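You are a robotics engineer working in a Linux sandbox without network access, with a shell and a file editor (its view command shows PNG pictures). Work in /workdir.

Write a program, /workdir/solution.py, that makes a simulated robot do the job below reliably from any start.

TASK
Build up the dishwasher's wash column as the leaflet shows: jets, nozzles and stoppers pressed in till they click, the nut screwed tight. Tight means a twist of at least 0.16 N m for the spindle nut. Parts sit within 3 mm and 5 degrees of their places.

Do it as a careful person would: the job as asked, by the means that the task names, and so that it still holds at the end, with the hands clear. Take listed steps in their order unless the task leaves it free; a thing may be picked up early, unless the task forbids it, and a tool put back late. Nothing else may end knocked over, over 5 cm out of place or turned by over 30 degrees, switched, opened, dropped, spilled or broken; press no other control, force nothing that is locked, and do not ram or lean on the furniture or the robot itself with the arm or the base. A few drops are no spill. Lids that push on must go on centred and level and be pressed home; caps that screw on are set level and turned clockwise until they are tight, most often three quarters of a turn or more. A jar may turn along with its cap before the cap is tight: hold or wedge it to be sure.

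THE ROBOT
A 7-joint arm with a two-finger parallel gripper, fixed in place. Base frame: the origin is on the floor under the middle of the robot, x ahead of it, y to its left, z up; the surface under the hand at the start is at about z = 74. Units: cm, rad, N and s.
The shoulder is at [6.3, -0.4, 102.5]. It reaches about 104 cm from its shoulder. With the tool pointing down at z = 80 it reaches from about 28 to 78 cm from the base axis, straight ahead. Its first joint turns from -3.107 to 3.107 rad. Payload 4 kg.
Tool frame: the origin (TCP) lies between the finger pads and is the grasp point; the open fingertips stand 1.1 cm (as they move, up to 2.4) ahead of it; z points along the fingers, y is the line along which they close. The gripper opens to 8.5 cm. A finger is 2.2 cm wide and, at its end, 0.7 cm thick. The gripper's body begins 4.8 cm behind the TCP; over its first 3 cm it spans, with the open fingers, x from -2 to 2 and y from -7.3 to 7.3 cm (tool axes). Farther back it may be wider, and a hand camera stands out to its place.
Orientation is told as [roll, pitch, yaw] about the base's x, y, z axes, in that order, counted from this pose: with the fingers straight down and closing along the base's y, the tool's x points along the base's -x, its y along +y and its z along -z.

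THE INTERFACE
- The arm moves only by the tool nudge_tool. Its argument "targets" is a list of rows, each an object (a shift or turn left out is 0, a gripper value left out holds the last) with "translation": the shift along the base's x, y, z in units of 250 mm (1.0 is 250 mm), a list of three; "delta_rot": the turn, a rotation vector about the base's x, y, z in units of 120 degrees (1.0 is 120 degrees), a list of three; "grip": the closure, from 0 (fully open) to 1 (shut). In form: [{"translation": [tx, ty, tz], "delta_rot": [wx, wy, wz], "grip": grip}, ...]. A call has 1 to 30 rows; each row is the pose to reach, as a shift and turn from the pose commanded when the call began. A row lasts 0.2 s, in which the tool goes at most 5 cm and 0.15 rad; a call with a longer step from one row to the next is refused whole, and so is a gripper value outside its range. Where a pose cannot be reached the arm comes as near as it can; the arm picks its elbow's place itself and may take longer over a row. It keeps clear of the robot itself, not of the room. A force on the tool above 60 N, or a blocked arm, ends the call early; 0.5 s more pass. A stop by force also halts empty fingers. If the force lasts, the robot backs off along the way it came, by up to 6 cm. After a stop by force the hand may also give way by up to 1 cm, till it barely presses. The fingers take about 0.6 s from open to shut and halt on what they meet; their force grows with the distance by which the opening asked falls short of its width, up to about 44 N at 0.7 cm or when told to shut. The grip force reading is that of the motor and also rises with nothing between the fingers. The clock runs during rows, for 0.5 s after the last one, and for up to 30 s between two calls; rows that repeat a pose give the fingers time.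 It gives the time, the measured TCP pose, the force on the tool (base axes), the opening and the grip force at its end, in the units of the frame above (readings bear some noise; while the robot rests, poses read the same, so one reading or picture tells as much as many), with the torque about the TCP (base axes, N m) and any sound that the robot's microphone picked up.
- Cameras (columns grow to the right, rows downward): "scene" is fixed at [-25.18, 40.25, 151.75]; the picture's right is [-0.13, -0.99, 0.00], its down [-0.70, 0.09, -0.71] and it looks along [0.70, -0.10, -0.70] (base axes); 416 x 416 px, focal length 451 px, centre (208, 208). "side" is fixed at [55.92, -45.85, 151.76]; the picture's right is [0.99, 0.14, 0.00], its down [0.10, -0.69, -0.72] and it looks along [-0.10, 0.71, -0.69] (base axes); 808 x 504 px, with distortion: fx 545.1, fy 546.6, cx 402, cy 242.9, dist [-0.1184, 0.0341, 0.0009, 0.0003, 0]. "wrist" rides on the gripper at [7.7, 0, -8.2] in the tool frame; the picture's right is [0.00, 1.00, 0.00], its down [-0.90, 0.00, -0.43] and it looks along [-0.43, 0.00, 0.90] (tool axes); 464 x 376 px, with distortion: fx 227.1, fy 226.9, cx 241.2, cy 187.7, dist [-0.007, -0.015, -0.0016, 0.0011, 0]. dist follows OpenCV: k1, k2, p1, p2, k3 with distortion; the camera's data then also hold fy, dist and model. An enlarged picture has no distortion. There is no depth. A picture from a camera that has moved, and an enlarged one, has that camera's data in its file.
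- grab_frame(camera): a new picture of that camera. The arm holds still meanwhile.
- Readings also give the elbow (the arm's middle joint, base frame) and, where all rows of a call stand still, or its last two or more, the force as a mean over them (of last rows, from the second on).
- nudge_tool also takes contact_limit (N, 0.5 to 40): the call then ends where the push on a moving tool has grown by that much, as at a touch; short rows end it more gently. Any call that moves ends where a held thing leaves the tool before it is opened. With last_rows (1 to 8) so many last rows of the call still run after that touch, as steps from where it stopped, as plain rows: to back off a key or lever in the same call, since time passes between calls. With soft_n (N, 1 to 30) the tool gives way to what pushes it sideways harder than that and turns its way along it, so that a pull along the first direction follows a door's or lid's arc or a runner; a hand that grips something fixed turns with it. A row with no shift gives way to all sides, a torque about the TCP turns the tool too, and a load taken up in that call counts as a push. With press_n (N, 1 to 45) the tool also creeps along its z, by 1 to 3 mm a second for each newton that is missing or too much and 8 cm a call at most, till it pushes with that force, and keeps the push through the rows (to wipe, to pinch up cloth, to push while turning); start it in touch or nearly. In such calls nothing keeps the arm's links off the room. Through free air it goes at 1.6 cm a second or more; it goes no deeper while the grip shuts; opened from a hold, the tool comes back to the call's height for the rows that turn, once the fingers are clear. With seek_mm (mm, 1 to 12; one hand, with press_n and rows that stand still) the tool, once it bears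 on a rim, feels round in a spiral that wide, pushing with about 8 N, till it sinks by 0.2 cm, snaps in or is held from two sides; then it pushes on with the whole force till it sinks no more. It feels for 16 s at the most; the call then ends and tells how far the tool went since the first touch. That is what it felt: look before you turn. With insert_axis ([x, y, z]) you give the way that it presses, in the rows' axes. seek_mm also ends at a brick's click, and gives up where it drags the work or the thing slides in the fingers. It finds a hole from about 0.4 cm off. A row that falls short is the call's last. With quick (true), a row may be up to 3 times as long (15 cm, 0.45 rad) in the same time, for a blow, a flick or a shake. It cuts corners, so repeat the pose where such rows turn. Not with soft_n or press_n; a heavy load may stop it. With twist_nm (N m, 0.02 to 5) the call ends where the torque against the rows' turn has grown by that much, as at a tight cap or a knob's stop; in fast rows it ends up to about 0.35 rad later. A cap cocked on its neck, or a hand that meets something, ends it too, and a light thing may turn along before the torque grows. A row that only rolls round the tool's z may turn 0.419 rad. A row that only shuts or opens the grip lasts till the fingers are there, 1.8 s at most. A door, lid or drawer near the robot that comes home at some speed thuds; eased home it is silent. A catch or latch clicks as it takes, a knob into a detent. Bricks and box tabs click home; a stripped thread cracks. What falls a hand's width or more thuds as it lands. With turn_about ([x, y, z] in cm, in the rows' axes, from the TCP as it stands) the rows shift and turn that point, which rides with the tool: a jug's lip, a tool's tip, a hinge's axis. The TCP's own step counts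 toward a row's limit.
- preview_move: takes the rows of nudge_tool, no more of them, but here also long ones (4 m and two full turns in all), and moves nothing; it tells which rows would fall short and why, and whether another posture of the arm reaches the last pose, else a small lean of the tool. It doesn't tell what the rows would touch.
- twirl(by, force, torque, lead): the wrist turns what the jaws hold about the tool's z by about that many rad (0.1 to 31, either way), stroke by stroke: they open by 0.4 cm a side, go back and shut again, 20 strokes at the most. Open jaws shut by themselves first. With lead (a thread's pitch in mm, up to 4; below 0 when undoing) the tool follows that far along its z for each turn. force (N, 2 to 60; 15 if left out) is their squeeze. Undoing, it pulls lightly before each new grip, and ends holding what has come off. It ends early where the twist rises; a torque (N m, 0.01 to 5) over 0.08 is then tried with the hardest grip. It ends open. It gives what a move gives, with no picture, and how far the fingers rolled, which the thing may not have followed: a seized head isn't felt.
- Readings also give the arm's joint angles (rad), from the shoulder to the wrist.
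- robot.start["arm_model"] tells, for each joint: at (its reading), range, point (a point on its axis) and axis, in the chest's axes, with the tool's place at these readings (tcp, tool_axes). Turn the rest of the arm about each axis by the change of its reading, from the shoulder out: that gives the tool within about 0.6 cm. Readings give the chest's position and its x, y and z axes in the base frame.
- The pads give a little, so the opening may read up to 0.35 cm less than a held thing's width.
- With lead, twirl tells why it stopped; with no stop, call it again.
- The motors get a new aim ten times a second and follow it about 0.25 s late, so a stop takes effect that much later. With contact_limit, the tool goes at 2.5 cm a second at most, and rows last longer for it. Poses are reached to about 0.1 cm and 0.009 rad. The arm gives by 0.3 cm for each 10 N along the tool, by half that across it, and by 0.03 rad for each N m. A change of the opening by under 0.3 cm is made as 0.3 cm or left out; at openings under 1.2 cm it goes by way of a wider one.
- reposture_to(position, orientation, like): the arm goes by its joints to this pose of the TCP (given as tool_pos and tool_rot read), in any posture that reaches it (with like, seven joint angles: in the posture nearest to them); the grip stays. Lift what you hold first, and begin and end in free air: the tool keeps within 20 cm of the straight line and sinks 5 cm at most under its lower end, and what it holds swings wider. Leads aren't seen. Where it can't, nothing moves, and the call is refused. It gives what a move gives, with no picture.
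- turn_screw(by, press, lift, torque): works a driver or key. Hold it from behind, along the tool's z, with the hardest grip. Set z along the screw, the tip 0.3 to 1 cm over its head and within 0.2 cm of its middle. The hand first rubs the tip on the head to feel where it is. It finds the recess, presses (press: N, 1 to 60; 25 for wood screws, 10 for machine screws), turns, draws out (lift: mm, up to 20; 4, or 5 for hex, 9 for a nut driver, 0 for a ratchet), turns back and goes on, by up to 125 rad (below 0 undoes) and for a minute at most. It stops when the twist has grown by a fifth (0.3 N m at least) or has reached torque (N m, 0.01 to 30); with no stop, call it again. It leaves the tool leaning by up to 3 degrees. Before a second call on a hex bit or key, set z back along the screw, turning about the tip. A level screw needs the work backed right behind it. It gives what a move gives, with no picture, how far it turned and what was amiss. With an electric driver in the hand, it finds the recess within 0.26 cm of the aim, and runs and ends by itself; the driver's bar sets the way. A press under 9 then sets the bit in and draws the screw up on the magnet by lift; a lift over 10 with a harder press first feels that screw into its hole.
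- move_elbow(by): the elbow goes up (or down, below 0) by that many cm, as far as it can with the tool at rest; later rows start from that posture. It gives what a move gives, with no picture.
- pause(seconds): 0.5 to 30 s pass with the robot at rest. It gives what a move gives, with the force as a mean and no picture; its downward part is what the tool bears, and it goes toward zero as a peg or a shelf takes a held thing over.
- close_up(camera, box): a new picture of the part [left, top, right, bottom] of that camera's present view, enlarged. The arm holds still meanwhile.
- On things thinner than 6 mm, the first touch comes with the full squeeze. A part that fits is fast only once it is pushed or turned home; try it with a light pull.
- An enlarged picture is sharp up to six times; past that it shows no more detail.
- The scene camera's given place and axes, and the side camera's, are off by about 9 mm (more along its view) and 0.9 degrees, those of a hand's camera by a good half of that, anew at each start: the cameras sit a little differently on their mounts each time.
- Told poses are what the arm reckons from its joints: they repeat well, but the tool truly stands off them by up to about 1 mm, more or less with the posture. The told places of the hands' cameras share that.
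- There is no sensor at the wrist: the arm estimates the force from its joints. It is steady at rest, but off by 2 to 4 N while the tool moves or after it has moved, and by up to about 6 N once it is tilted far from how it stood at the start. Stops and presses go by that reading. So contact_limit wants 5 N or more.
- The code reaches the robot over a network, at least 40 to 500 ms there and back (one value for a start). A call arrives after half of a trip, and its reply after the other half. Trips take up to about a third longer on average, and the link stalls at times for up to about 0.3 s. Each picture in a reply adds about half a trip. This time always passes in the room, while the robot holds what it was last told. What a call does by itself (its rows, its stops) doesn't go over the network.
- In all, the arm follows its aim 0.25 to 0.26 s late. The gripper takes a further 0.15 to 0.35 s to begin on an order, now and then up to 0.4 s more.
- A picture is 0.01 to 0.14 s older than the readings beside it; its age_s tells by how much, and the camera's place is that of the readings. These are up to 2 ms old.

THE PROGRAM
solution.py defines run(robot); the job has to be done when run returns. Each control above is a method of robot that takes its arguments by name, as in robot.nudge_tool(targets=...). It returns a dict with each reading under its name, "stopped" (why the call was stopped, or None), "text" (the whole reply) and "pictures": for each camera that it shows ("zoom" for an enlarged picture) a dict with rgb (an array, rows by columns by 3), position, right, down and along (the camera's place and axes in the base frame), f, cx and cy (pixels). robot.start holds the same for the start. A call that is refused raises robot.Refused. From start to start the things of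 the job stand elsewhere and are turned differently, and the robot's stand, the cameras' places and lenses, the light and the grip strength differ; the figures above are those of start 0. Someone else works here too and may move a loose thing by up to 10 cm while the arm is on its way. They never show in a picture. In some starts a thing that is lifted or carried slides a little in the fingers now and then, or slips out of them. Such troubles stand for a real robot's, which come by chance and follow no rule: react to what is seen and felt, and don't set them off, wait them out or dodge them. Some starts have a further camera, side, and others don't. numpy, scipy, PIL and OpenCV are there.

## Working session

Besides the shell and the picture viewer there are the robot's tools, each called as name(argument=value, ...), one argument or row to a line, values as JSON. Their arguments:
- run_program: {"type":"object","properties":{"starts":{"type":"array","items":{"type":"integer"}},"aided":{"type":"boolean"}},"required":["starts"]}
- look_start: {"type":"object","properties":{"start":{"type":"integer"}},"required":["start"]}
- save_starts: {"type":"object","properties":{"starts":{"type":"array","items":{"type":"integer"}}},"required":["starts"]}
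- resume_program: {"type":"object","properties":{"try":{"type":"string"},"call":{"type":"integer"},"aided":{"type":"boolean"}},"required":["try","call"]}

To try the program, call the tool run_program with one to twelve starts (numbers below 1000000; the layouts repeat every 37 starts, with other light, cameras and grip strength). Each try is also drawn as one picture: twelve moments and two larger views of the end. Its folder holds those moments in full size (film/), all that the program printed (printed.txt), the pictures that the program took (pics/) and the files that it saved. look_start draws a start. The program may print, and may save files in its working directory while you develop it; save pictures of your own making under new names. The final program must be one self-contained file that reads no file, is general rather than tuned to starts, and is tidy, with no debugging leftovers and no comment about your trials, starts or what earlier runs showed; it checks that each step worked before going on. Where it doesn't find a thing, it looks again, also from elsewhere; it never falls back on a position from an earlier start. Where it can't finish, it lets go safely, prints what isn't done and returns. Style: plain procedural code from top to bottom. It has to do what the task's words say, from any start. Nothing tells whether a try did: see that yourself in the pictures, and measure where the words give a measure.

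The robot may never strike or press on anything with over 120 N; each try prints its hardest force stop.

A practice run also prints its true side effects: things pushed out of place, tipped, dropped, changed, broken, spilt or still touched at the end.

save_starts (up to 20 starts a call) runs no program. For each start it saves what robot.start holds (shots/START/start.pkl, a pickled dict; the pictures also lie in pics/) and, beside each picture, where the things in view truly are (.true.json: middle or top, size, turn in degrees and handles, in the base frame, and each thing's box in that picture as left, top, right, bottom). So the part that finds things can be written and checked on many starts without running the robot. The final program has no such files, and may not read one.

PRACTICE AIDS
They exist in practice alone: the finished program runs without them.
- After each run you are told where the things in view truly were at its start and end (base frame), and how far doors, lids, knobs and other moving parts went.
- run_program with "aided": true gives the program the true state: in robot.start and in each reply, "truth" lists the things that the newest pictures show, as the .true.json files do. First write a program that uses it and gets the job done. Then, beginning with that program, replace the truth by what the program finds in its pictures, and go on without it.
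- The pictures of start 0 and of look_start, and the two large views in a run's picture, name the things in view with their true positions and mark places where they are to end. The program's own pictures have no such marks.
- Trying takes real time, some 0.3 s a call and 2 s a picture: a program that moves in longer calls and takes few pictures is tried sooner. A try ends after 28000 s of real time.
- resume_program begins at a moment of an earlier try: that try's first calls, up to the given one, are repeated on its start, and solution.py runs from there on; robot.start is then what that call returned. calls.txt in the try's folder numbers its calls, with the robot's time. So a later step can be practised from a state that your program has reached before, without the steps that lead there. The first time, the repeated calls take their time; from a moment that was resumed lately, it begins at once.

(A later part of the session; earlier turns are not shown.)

```bash
cd /workdir/dev; ls -la; cat a_head.py b_geom.py c_pic.py
```

```text
total 196
drwxr-xr-x 2 agent agent 4096 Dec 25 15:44 .
drwxr-xr-x 7 agent agent 4096 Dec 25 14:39 ..
-rw-r--r-- 1 agent agent 1936 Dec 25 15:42 a_head.py
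-rw-r--r-- 1 agent agent 3673 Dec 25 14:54 b_geom.py
-rw-r--r-- 1 agent agent 4853 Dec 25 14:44 base.py
-rwxr-xr-x 1 agent agent  141 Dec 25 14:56 bx.sh
-rw-r--r-- 1 agent agent 7139 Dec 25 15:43 c_pic.py
-rw-r--r-- 1 agent agent  288 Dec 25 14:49 cal0.npy
-rw-r--r-- 1 agent agent 1545 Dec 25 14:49 cal1.py
-rw-r--r-- 1 agent agent  288 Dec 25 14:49 cal12.npy
-rw-r--r-- 1 agent agent  288 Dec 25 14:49 cal19.npy
-rw-r--r-- 1 agent agent 1119 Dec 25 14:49 cal2.py
-rw-r--r-- 1 agent agent  288 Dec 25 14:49 cal3.npy
-rw-r--r-- 1 agent agent  897 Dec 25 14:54 cal3.py
-rw-r--r-- 1 agent agent  288 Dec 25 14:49 cal4.npy
-rw-r--r-- 1 agent agent  288 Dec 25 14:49 cal6.npy
-rw-r--r-- 1 agent agent 6649 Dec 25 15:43 d_hand.py
-rw-r--r-- 1 agent agent 1506 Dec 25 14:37 e1.py
-rw-r--r-- 1 agent agent 2361 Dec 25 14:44 e2.py
-rw-r--r-- 1 agent agent 1647 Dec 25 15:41 e_cal.py
-rw-r--r-- 1 agent agent  208 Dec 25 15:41 err0.npy
-rw-r--r-- 1 agent agent  208 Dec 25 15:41 err12.npy
-rw-r--r-- 1 agent agent  208 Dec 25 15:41 err19.npy
-rw-r--r-- 1 agent agent  208 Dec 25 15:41 err3.npy
-rw-r--r-- 1 agent agent  208 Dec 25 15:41 err4.npy
-rw-r--r-- 1 agent agent  208 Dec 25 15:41 err6.npy
-rw-r--r-- 1 agent agent 3966 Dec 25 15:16 f_look.py
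-rw-r--r-- 1 agent agent  739 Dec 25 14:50 geo1.py
-rw-r--r-- 1 agent agent  616 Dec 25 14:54 lib.py
-rw-r--r-- 1 agent agent 1361 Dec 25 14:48 mont.py
-rw-r--r-- 1 agent agent  943 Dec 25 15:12 mos.py
-rw-r--r-- 1 agent agent 3531 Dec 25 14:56 p1.py
-rw-r--r-- 1 agent agent 2127 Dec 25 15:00 p2.py
-rw-r--r-- 1 agent agent 2039 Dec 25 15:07 p3.py
-rw-r--r-- 1 agent agent 3180 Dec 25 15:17 p4.py
-rw-r--r-- 1 agent agent  979 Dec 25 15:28 p5.py
-rw-r--r-- 1 agent agent  727 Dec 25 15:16 t1.py
-rw-r--r-- 1 agent agent  329 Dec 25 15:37 t2.py
-rw-r--r-- 1 agent agent  852 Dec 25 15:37 t3.py
-rw-r--r-- 1 agent agent  815 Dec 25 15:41 t4.py
-rw-r--r-- 1 agent agent 1534 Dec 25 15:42 t5.py
-rw-r--r-- 1 agent agent 1511 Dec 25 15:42 t6.py
-rw-r--r-- 1 agent agent 1615 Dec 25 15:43 t7.py
-rw-r--r-- 1 agent agent 1428 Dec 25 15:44 t8.py
-rw-r--r-- 1 agent agent 4051 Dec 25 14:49 vis0.py
-rw-r--r-- 1 agent agent 2726 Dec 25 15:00 z_exp.py
"""Builds up the dishwasher's wash column in the order of the leaflet.

Lengths are in cm, angles in rad, forces in N. A pose is a position and a rotation matrix. The
hand's attitude is told by its heading (where the side with the camera points) and its lean about
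the closing line (above 0 the camera is on the upper side).
"""
import cv2
import numpy as np
from scipy.optimize import least_squares
from scipy.spatial.transform import Rotation

UP = np.array([0.0, 0.0, 1.0])

# Turned parts as (radius, height) outlines. Height 0 is the face that a part is seated on.
PROFILE = {
    'jet': [(0, -0.8), (0.33, -0.8), (0.45, -0.68), (0.45, 0), (0.8, 0), (0.8, 1.1), (0.48, 1.4), (0, 1.4)],
    'nozzle': [(0, -0.8), (0.2, -0.8), (0.32, -0.68), (0.32, 0), (0.7, 0), (0.7, 1.1), (0.42, 1.4), (0, 1.4)],
    'stopper': [(0, -0.8), (0.48, -0.8), (0.6, -0.68), (0.6, 0), (1.0, 0), (1.0, 1.1), (0, 1.3)],
    'bung': [(0, -2.2), (0.88, -2.2), (1.0, -2.08), (1.0, 0), (1.3, 0), (1.3, 1.25), (1.15, 1.4), (0, 1.4)],
    'ring': [(0.65, 0), (1.6, 0), (1.6, 0.8), (0.65, 0.8)],
    'bush': [(0.65, 0), (1.2, 0), (1.2, 1.6), (0.65, 1.6)],
    'nut': [(0.62, 0), (1.6, 0), (1.6, 1.5), (0.62, 1.5)],
    'cup': [(0, 0), (2.15, 0), (2.15, 3.4), (1.95, 3.4), (1.95, 0.2), (0, 0.2)],
}
COLOURED, TWO_SIDED = ('jet', 'nozzle', 'stopper', 'bung'), ('ring', 'bush', 'nut')
# Spray arms, from the middle of the upper face; holes are (distance from the hub, radius).
ARM = {
    'wash arm': dict(length=32.0, width=3.0, depth=1.6, hub=(1.5, 1.0), holes=[(5.2, 0.52), (10.0, 0.52), (14.4, 0.67)]),
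    'rinse arm': dict(length=29.0, width=2.2, depth=1.2, hub=(1.15, 0.8), holes=[(6.5, 0.38), (13.0, 0.38)]),
}
# The column, from the middle of its block's upper face.
BLOCK = (20.0, 14.0, 3.0)
CUP_WELLS, CUP_WELL_RADIUS = [(6.2, 1.2), (-6.2, 1.2)], 2.275
BUNG_WELL, BUNG_WELL_RADIUS = (0.0, -4.7), 1.075
BOSS_HEIGHT, SPINDLE_HEIGHT = 2.0, 11.35

state = {}


# ---------------------------------------------------------------- geometry

def wrap(angle):
    return (angle + np.pi) % (2 * np.pi) - np.pi


def unit(vector):
    return vector / np.linalg.norm(vector, axis=-1, keepdims=True)


def flat(angle):
    return np.array([np.cos(angle), np.sin(angle), 0.0])


def bearing(vector):
    return np.arctan2(vector[1], vector[0])


def turned(vector):
    return Rotation.from_rotvec(vector).as_matrix()


def turn_between(first, second):
    return Rotation.from_matrix(second @ first.T).as_rotvec()


def frame_along(axis):
    """A rotation whose z is the given axis."""
    side = unit(np.cross([1, 0, 0] if abs(axis[2]) > 0.7 else UP, axis))
    return np.stack([side, np.cross(axis, side), axis], 1)


def circle(x, y, z, radius, count=32):
    """Edge samples, each a point and its tangent."""
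    a = (np.arange(count) + 0.5) * 2 * np.pi / count
    return np.stack([x + radius * np.cos(a), y + radius * np.sin(a), z + 0 * a, -np.sin(a), np.cos(a), 0 * a], 1)


def segment(start, end, spacing):
    start, run = np.array(start, float), np.subtract(end, start)
    count = max(2, int(np.linalg.norm(run) / spacing))
    return np.hstack([start + np.outer((np.arange(count) + 0.5) / count, run), np.tile(unit(run), (count, 1))])


def rectangle(length, width, z, spacing=0.5):
    corners = [(a * length / 2, b * width / 2, z) for a, b in ((-1, -1), (1, -1), (1, 1), (-1, 1))]
    return np.vstack([segment(corners[i - 1], corners[i], spacing) for i in range(4)])


def placed(edges, pos, rot):
    return np.hstack([edges[:, :3] @ rot.T + pos, edges[:, 3:] @ rot.T])


def inside_part(kind, points):
    """Which points, in a turned part's own frame, lie in its material."""
    if ('section', kind) not in state:
        section = np.zeros((400, 150), np.uint8)
        cv2.fillPoly(section, [np.int32(np.round(np.array(PROFILE[kind]) * 50 + [0, 150]))], 1)
        state['section', kind] = cv2.erode(section, np.ones((3, 3), np.uint8)) > 0
    r = np.clip(np.hypot(points[..., 0], points[..., 1]) * 50 + 0.5, 0, 149).astype(int)
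    return state['section', kind][np.clip(points[..., 2] * 50 + 150.5, 0, 399).astype(int), r]


def outline(kind, eye):
    """The edges of a thing that show from the point eye, both in the thing's own frame."""
    if kind == 'column':
        return np.vstack([rectangle(*BLOCK[:2], 0), circle(*BUNG_WELL, 0, BUNG_WELL_RADIUS, 24),
                          circle(0, 0, BOSS_HEIGHT, 1.7, 24), circle(0, 0, SPINDLE_HEIGHT, 0.5, 16)]
                         + [circle(x, y, 0, CUP_WELL_RADIUS, 40) for x, y in CUP_WELLS])
    if kind in ARM:
        arm = ARM[kind]
        radius, height = arm['hub']
        rim = rectangle(arm['length'], arm['width'], 0, 0.3)
        return np.vstack([rim[np.abs(rim[:, 0]) > radius + 0.5], circle(0, 0, height, radius), circle(0, 0, height, 0.67, 20)]
                         + [circle(side * x, 0, 0, r, 20) for x, r in arm['holes'] for side in (-1, 1)])
    profile = PROFILE[kind]
    edges = [circle(0, 0, z, r, int(16 + 20 * r)) for r, z in profile if r > 0]
    for (r0, z0), (r1, z1) in zip(profile, profile[1:]):
        if z1 - z0 > 0.25:
            cosine = (r0 + (r1 - r0) * (eye[2] - z0) / (z1 - z0)) / max(np.hypot(eye[0], eye[1]), 1e-6)
            for side in (-1, 1) if abs(cosine) < 1 else ():
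                way = flat(bearing(eye) + side * np.arccos(cosine))
                edges.append(segment(r0 * way + z0 * UP, r1 * way + z1 * UP, 0.1))
    edges = np.vstack(edges)
    sight = edges[:, None, :3] + np.geomspace(0.08, 5, 30)[:, None] * unit(eye - edges[:, :3])[:, None]
    return edges[~inside_part(kind, sight).any(1)]


# ---------------------------------------------------------------- pictures

def as_view(picture):
    """A picture with its camera's place as told, and as corrected by the calibration."""
    left, _, right = np.linalg.svd(np.stack([picture['right'], picture['down'], picture['along']], 1))
    view = dict(picture, told=(np.array(picture['position'], float), left @ right), hand=(state['pos'], state['rot']),
                width=state['width'], smooth=cv2.GaussianBlur(picture['rgb'].astype(np.float32), (0, 0), 1.0))
    return corrected(view, state['camera error'])


def corrected(view, error):
    pos, rot = view['told']
    return dict(view, pos=pos + rot @ error[:3], rot=rot @ turned(error[3:]))


def project(view, points):
    local = (np.asarray(points, float) - view['pos']) @ view['rot']
    depth = np.maximum(local[..., 2], 1e-3)
    return np.stack([view['cx'] - 0.5 + view['f'] * local[..., 0] / depth,
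                     view['cy'] - 0.5 + view['f'] * local[..., 1] / depth], -1)


def sight_lines(view, pixels):
    x, y = np.moveaxis((np.asarray(pixels, float) + 0.5 - [view['cx'], view['cy']]) / view['f'], -1, 0)
    return unit(np.stack([x, y, np.ones_like(x)], -1) @ view['rot'].T)


def on_level(view, pixels, z):
    rays = sight_lines(view, pixels)
    return view['pos'] + rays * ((z - view['pos'][2]) / rays[..., 2])[..., None]


def in_picture(view, pixels, margin=0):
    height, width = view['rgb'].shape[:2]
    return np.all((pixels >= margin) & (pixels <= [width - 1 - margin, height - 1 - margin]), -1)


def sample(image, pixels):
    pixels = np.clip(pixels, -9, 9999).astype(np.float32)
    return cv2.remap(image, pixels[..., 0], pixels[..., 1], cv2.INTER_LINEAR)


def pixels_and_normals(view, edges):
    pixels = project(view, edges[:, :3])
    along = unit(project(view, edges[:, :3] + 0.01 * edges[:, 3:]) - pixels + 1e-9)
    return pixels, along[:, ::-1] * [1, -1]


def snap(view, edges, reach, shift=0):
    """For each edge sample: the picture's nearest clear edge, its normal and a weight."""
    pixels, normals = pixels_and_normals(view, edges)
    pixels = pixels + shift
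    steps = np.arange(-int(reach) - 3, int(reach) + 4)
    strip = sum(sample(view['smooth'], pixels[:, None] + steps[:, None] * normals[:, None] + aside * (normals[:, ::-1] * [-1, 1])[:, None])
                for aside in (-1.5, 0, 1.5)) / 3
    slope = np.linalg.norm(strip[:, 2:] - strip[:, :-2], axis=-1) / 2
    middle, steps = slope[:, 1:-1], steps[2:-2]
    merit = np.sqrt(middle) * (middle >= slope[:, :-2]) * (middle > slope[:, 2:]) * np.exp(-0.5 * (steps / reach) ** 2)
    best, rows = merit.argmax(1), np.arange(len(edges))
    before, peak, after = (slope[rows, best + k] for k in range(3))
    offset = steps[best] + np.clip(0.5 * (before - after) / np.minimum(before - 2 * peak + after, -1e-6), -0.5, 0.5)
    weight = np.clip((peak - 1.0) / 3, 0, 1) * (merit.max(1) > 0) * in_picture(view, pixels, reach + 4)
    return pixels + offset[:, None] * normals, normals, weight


def best_shift(view, edges, reach, stride=2):
    """The shift in the picture that lays the edge samples best on its edges, and how well (0 to 1)."""
    if ('grain', stride) not in view:
        soft = cv2.GaussianBlur(view['smooth'], (0, 0), 0.5 * stride)
        dx, dy = (cv2.Sobel(soft, cv2.CV_32F, *order)[::stride, ::stride] / 8 for order in ((1, 0), (0, 1)))
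        scale = (dx * dx + dy * dy).sum(-1) + 4
        view['grain', stride] = np.dstack([(dx * dx - dy * dy).sum(-1) / scale, 2 * (dx * dy).sum(-1) / scale])
    pixels, normals = pixels_and_normals(view, edges)
    count = int(reach / stride)
    cells = np.round(pixels / stride).astype(int)
    grain = cv2.copyMakeBorder(view['grain', stride], *[2 * count] * 4, cv2.BORDER_CONSTANT)
    total = np.zeros((2 * count + 1, 2 * count + 1), np.float32)
    for (x, y), (nx, ny) in zip(cells + count, normals):
        patch = grain[y:y + 2 * count + 1, x:x + 2 * count + 1]
        if min(x, y) >= 0 and patch.shape[:2] == total.shape:
            total += patch[..., 0] * np.float32(nx * nx - ny * ny) + patch[..., 1] * np.float32(2 * nx * ny)
    y, x = np.unravel_index(total.argmax(), total.shape)
    return stride * np.array([x - count, y - count]), total.max() / len(edges)


def behind_fingers(view, points):
    """Which points the fingers hide in a picture of the hand's camera."""
    pos, rot = view['hand']
    eye, local = (view['pos'] - pos) @ rot, (points - pos) @ rot
    hidden = np.zeros(len(points), bool)
    for low, high in hand_boxes(view['width'], 0.3)[:FINGER_BOXES]:
        near, far = np.sort([(low - 0.04 - eye) / (local - eye + 1e-9), (high + 0.04 - eye) / (local - eye + 1e-9)], 0)
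        hidden |= near.max(1) < np.minimum(far.min(1), 1)
    return hidden


def seen_edges(view, kind, pos, rot, hidden=None):
    """The edge samples of a thing that show in the view, in the thing's own frame."""
    edges = outline(kind, (view['pos'] - pos) @ rot)
    points = edges[:, :3] @ rot.T + pos
    keep = ~behind_fingers(view, points) & in_picture(view, project(view, points), 6)
    return edges[keep if hidden is None else keep & ~hidden(view, edges[:, :3])]


def fit(views, kind, pos, rot, play, reaches=(5, 3, 2, 2), axes=np.eye(3), shifts=None, hidden=None):
    """Lays a thing's outline on the edges in the views.

    play tells how far it may be from the given pose, in shifts along and turns about the axes.
    Returns the pose and the share of the outline that the pictures bear out.
    """
    change, stiffness = np.zeros(6), 1 / np.array(play, float) ** 2
    start_pos, start_rot, share = pos, rot, 0.0
    for index, reach in enumerate(reaches):
        marks = []
        for number, view in enumerate(views):
            edges = seen_edges(view, kind, pos, rot, hidden)
            if len(edges) > 4:
                shift = shifts[number] if shifts and index == 0 else 0
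                marks.append((view, edges[:, :3], *snap(view, placed(edges, pos, rot), reach, shift)))
        if not marks:
            return pos, rot, 0.0
        for tolerance in (20 * reach if shifts and index == 0 else reach, reach / 2, reach / 3):
            rows, errors = [], []
            for view, points, found, normals, _ in marks:
                lever = points @ rot.T
                pixels = project(view, pos + lever)
                slope = np.stack([((project(view, pos + lever + 0.01 * way) - pixels) * normals).sum(1) * 100 for way in axes.T], 1)
                rows.append(np.hstack([slope, np.cross(lever @ axes, slope)]))
                errors.append(((found - pixels) * normals).sum(1))
            rows, errors, clear = np.vstack(rows), np.concatenate(errors), np.concatenate([m[4] for m in marks])
            weights = 0.3 * clear / (1 + (errors / tolerance) ** 2) ** 2
            change += np.linalg.solve(rows.T @ (weights[:, None] * rows) + np.diag(stiffness), rows.T @ (weights * errors) - stiffness * change)
            pos, rot = start_pos + axes @ change[:3], turned(axes @ change[3:]) @ start_rot
        share = np.mean(clear * (np.abs(errors) < 1.2))
    return pos, rot, share
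```

```bash
cd /workdir/dev; cat d_hand.py e_cal.py f_look.py
```

```text
# ---------------------------------------------------------------- the hand

SHOULDER = np.array([6.0, 0.0, 102.5])
UPPER_ARM, FOREARM, WRIST_TO_TOOL = 42.1, 31.4, 31.0
CAMERA = np.array([7.7, 0.0, -8.2])
FULL_WIDTH, PAD_HALF_WIDTH = 8.5, 1.1
FINGER_BOXES = 7


def tip_reach(width):
    """How far the fingertips stand ahead of the tool point at this opening."""
    return np.interp(width, [0, 1.7, 3.0, 4.3, 6.0, 7.3, 8.5], [2.4, 2.39, 2.32, 2.19, 1.88, 1.55, 1.1])


def hand_boxes(width, link_gap=-1.6):
    """The hand as boxes in the tool frame: pads, fingers, links and palm, then wrist, camera and plug."""
    tip, half = tip_reach(width), width / 2
    boxes = []
    for x, inner, outer, back, front in ((1.1, half, half + 0.75, tip - 3.75, tip), (0.8, half + 0.7, half + 1.45, tip - 3.75, tip - 0.9),
                                         (1.95, max(half + link_gap, 0.1), 6.3 + half / 4, -7.8, tip - 3.6)):
        boxes += [([-x, inner, back], [x, outer, front]), ([-x, -outer, back], [x, -inner, front])]
    boxes += [([-2.0, -4.0, -8.0], [2.0, 4.0, -4.8]), ([-4.0, -4.0, -12.0], [4.0, 4.0, -7.8]), ([-4.7, -4.7, -36.0], [4.7, 4.7, -12.0]),
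              ([4.0, -1.4, -11.2], [10.1, 1.4, -7.5]), ([4.0, -4.6, -16.0], [7.6, 4.6, -11.2]), ([-6.4, -1.6, -13.0], [-4.0, 1.6, -8.4])]
    return np.array(boxes)


def attitude(heading, lean=0.0):
    return turned((heading + np.pi) * UP) @ turned([0, lean, 0]) @ np.diag([-1.0, 1.0, -1.0])


def heading_of(rot):
    return bearing(rot[:, 1]) + np.pi / 2


def lean_of(rot):
    return np.arctan2(rot[:, 2] @ flat(heading_of(rot)), -rot[2, 2])


def azimuth(pos):
    return bearing(pos - SHOULDER)


def posture(pos, rot):
    """The joint angles for a tool pose with the elbow up, or None beyond the arm's reach."""
    wrist = pos - WRIST_TO_TOOL * rot[:, 2] - SHOULDER
    span = np.linalg.norm(wrist)
    if not 28 < span < UPPER_ARM + FOREARM - 0.6:
        return None
    elbow = np.arccos((span ** 2 - UPPER_ARM ** 2 - FOREARM ** 2) / (2 * UPPER_ARM * FOREARM))
    shoulder = np.arccos(wrist[2] / span) - np.arctan2(FOREARM * np.sin(elbow), UPPER_ARM + FOREARM * np.cos(elbow))
    turn = bearing(wrist)
    forearm = np.sin(shoulder + elbow) * flat(turn) + np.cos(shoulder + elbow) * UP
    level, hinge = flat(turn + np.pi / 2), unit(np.cross(forearm, rot[:, 2]) + 1e-9)
    return np.array([turn, shoulder, 0.0, elbow, np.arctan2(np.cross(hinge, level) @ forearm, hinge @ level),
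                     np.arccos(forearm @ rot[:, 2]), np.arctan2(hinge @ rot[:, 0], -hinge @ rot[:, 1])])


def reachable(pos, rot):
    joints = posture(pos, rot)
    return joints is not None and abs(joints[4]) < 2.2 and 0.3 < joints[5] < 1.95 and abs(joints[6]) < 2.85


def act(name, **arguments):
    reply = getattr(state['robot'], name)(**arguments)
    take_readings(reply)
    return reply


def take_readings(reply):
    if 'tool_pos' in reply:
        state['pos'], state['width'] = np.array(reply['tool_pos'], float), reply['width']
        state['rot'] = Rotation.from_euler('xyz', reply['tool_rot']).as_matrix() @ np.diag([-1.0, 1.0, -1.0])
        state['aim'], state['reply'] = (state['pos'], state['rot']), reply


def follow(path, width=None, **options):
    """Takes the tool through the poses of the path. Returns the last reply."""
    while path:
        pos, rot = state['aim']
        rows = []
        for to_pos, to_rot in path[:30]:
            turn = turn_between(rot, to_rot)
            if np.linalg.norm(turn) > 2.8:
                break
            rows.append({'translation': ((to_pos - pos) / 25).tolist(), 'delta_rot': (turn / np.radians(120)).tolist()})
            if width is not None:
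                rows[-1]['grip'] = float(np.clip(1 - width / FULL_WIDTH, 0, 1))
        reply = act('nudge_tool', targets=rows, **options)
        (pos, rot), path = path[len(rows) - 1], path[len(rows):]
        if reply['stopped']:
            break
        if np.linalg.norm(pos - state['pos']) < 0.13 and np.linalg.norm(turn_between(rot, state['rot'])) < 0.013:
            state['aim'] = (pos, rot)
        elif path and np.linalg.norm(pos - state['pos']) > 0.6:
            break
    return reply


def route(start, end, step=4.0):
    """Poses on the straight way between two poses; the hand turns the way that its wrist can."""
    ends = [np.array([azimuth(pos) + wrap(heading_of(rot) - azimuth(pos)), lean_of(rot)]) for pos, rot in (start, end)]
    if np.linalg.norm(turn_between(start[1], end[1])) < 0.3:
        ends[1][0] = ends[0][0] + wrap(ends[1][0] - ends[0][0])
    count = int(max(np.linalg.norm(end[0] - start[0]) / step, np.linalg.norm(ends[1] - ends[0]) / 0.125)) + 1
    return [(start[0] + share * (end[0] - start[0]), attitude(*(ends[0] + share * (ends[1] - ends[0]))))
            for share in np.arange(1, count) / count] + [end]


def move(pos, rot=None, width=None, step=4.0, **options):
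    return follow(route(state['aim'], (np.array(pos, float), state['aim'][1] if rot is None else rot), step), width, **options)


def shift(offset, step=4.0, **options):
    return move(state['aim'][0] + offset, None, step=step, **options)


def settle(pos, rot):
    """Goes to a pose and trims what the arm misses of it."""
    move(pos, rot)
    for _ in range(3):
        miss = pos - state['pos']
        if np.abs(miss).max() < 0.055 and np.linalg.norm(turn_between(rot, state['rot'])) < 0.011:
            break
        move(state['aim'][0] + np.clip(miss, -0.04, 0.04) if np.abs(miss).max() < 0.1 else pos, rot)
    return np.linalg.norm(pos - state['pos']) < 0.2


def set_width(width):
    return follow([state['aim']], width)


def picture_of(point, span):
    """An enlarged picture from the hand's camera, about span cm wide at the point."""
    lens = state['lens']
    view = corrected(dict(lens, told=(state['pos'] + state['rot'] @ lens['pos'], state['rot'] @ lens['rot'])), state['camera error'])
    size = np.array(lens['size'], float)
    half = size / 2 * np.clip(span * lens['f'] / ((point - view['pos']) @ view['rot'][:, 2]) / size[0], 1 / 6, 0.95)
    middle = np.clip(project(view, point), half, size - half)
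    aim = state['aim']
    picture = act('close_up', camera='wrist', box=np.r_[middle - half, middle + half].tolist())['pictures']['zoom']
    state['aim'] = aim
    return as_view(picture)


def note_lens(picture):
    axes = np.stack([picture['right'], picture['down'], picture['along']], 1)
    state['lens'] = dict(pos=(picture['position'] - state['pos']) @ state['rot'], rot=state['rot'].T @ axes, f=picture['f'],
                         cx=picture['cx'], cy=picture['cy'], size=picture['rgb'].shape[1::-1])


# ---------------------------------------------------------------- calibration

def pad_edges(view, side):
    """The outline of one open pad's flank, which the hand's camera sees."""
    edges = np.vstack([segment((1.1, side * 4.4, 0.66), (1.1, side * 4.85, 0.66), 0.02)]
                      + [segment((1.1, side * y, 0.5), (1.1, side * y, -1.3), 0.1) for y in (4.435, 4.935)])
    return placed(edges, *view['hand'])


def solve_camera(pad_views, column_views, pos, yaw):
    """The hand camera's mounting error and the column's pose, from pictures of the pads and of the column."""
    guess = np.r_[state['camera error'], pos, yaw]

    def outlines(x):
        column = placed(outline('column', None), x[6:9], turned(x[9] * UP))
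        return ([(view, pad_edges(view, side), 2.0) for view, side in pad_views]
                + [(view, column, 1.0) for view in column_views])

    def misses(x, marks):
        return np.concatenate([((project(corrected(view, x[:6]), edges[:, :3]) - found) * normals).sum(1) * weight * trust
                               for (view, edges, trust), (found, normals, weight) in zip(outlines(x), marks)] + [x[:3], x[3:6] * 60])

    for index, reach in enumerate((4, 4, 3, 2, 2)):
        marks = []
        for view, edges, trust in outlines(guess):
            view = corrected(view, guess[:6])
            marks.append(snap(view, edges, reach, best_shift(view, edges, view['f'] / (8 if trust > 1 else 15))[0] if index == 0 else 0))
        result = least_squares(misses, guess, args=(marks,), loss='soft_l1' if index == 0 else 'cauchy', x_scale='jac')
        guess = result.x
    return guess, result


# ---------------------------------------------------------------- telling how a part lies

def colour_mask(rgb, kind):
    """How much each pixel has of a part's colour, from 0 to 1."""
    r, g, b = np.moveaxis(rgb.astype(np.float32), -1, 0)
    share = {'jet': lambda: (b - np.maximum(r, 0.75 * g + 0.25 * r)) / (b + 20) - 0.22,
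             'stopper': lambda: (r - g - 1.5 * np.abs(g - b)) / (r + 20) - 0.27,
             'bung': lambda: (g - np.maximum(r, 1.15 * b)) / (g + 20) - 0.14,
             'nozzle': lambda: (np.minimum(r, 1.15 * g) - b - np.maximum(r - 1.5 * g, 0)) / (r + 20) - 0.36}['nozzle' if kind == 'bush' else kind]()
    return np.clip(share * 8 + 0.5, 0, 1)


def middle_of(kind):
    return (PROFILE[kind][0][1] + max(z for _, z in PROFILE[kind])) / 2


def centre_of(thing):
    return thing['pos'] + (middle_of(thing['kind']) * thing['rot'][:, 2] if thing['kind'] in PROFILE else 0)


def silhouette_shift(view, kind, pos, rot, reach, stride=4):
    """The shift in the picture that lays a coloured part's silhouette best on its colour, and how well (0 to 1)."""
    if ('colour', kind) not in view:
        mask = cv2.resize(colour_mask(view['smooth'], kind), None, fx=1 / stride, fy=1 / stride, interpolation=cv2.INTER_AREA)
        view['colour', kind] = cv2.copyMakeBorder(mask, *[200] * 4, cv2.BORDER_CONSTANT)
    rims = [(project(view, circle(0, 0, z, r, 16)[:, :3] @ rot.T + pos) + 0.5) / stride - 0.5 for r, z in PROFILE[kind]]
    low, high = np.floor(np.min(rims, (0, 1))).astype(int) - 6, np.ceil(np.max(rims, (0, 1))).astype(int) + 7
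    shape = np.zeros((high - low)[::-1], np.uint8)
    for pair in zip(rims, rims[1:]):
        cv2.fillConvexPoly(shape, cv2.convexHull(np.int32((np.vstack(pair) - low) * 16)), 1, shift=4)
    border, count = cv2.dilate(shape, np.ones((11, 11), np.uint8)) - shape, min(int(reach / stride), 80)
    patch = view['colour', kind][max(low[1] + 200 - count, 0):high[1] + 200 + count, max(low[0] + 200 - count, 0):high[0] + 200 + count]
    if patch.shape != (shape.shape[0] + 2 * count, shape.shape[1] + 2 * count):
        return np.zeros(2), 0.0
    inner, outer = (cv2.matchTemplate(patch, part.astype(np.float32), cv2.TM_CCORR) for part in (shape, border))
    overlap = inner / (shape.sum() + np.maximum(outer, 0))
    y, x = np.unravel_index(overlap.argmax(), overlap.shape)
    return stride * np.array([x - count, y - count]), overlap.max()


def match(view, kind, pos, rot, reach):
    """The shift in the picture, of up to reach cm, at which a thing is best seen, and how well."""
    reach = reach * view['f'] / np.linalg.norm(pos - view['pos'])
    if kind in COLOURED:
        return silhouette_shift(view, kind, pos, rot, reach)
    edges = seen_edges(view, kind, pos, rot)
    return best_shift(view, placed(edges, pos, rot), reach) if len(edges) > 8 else (np.zeros(2), 0.0)


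def identify(views, kind, centre, reach):
    """Tries the ways that a turned part may rest near the centre. Returns the thing and its outline's share."""
    ways = [UP] + ([] if kind in TWO_SIDED else [-UP]) + [flat(a) for a in np.arange(0, np.pi * (1 if kind in TWO_SIDED else 2), np.pi / 12)]
    slanted = [unit(flat(a) + side * UP) for a in np.arange(0, 2 * np.pi, np.pi / 6) for side in (-0.45, 0.45, -2, 2)]
    best = (None, 0.0)
    for axes in (ways, slanted):
        trials = []
        for axis in axes:
            pos, rot = centre - middle_of(kind) * axis, frame_along(axis)
            shifts, scores = zip(*[match(view, kind, pos, rot, reach) for view in views])
            trials.append((np.mean(scores), shifts, pos, rot))
        for _, shifts, pos, rot in sorted(trials, key=lambda trial: -trial[0])[:3]:
            pos, rot, share = fit(views, kind, pos, rot, [reach] * 3 + [0.2] * 3, (7, 5, 3, 2, 2), shifts=shifts)
            if share > best[1]:
                best = (dict(kind=kind, pos=pos, rot=rot), share)
        if best[1] > 0.55:
            break
    return best
```

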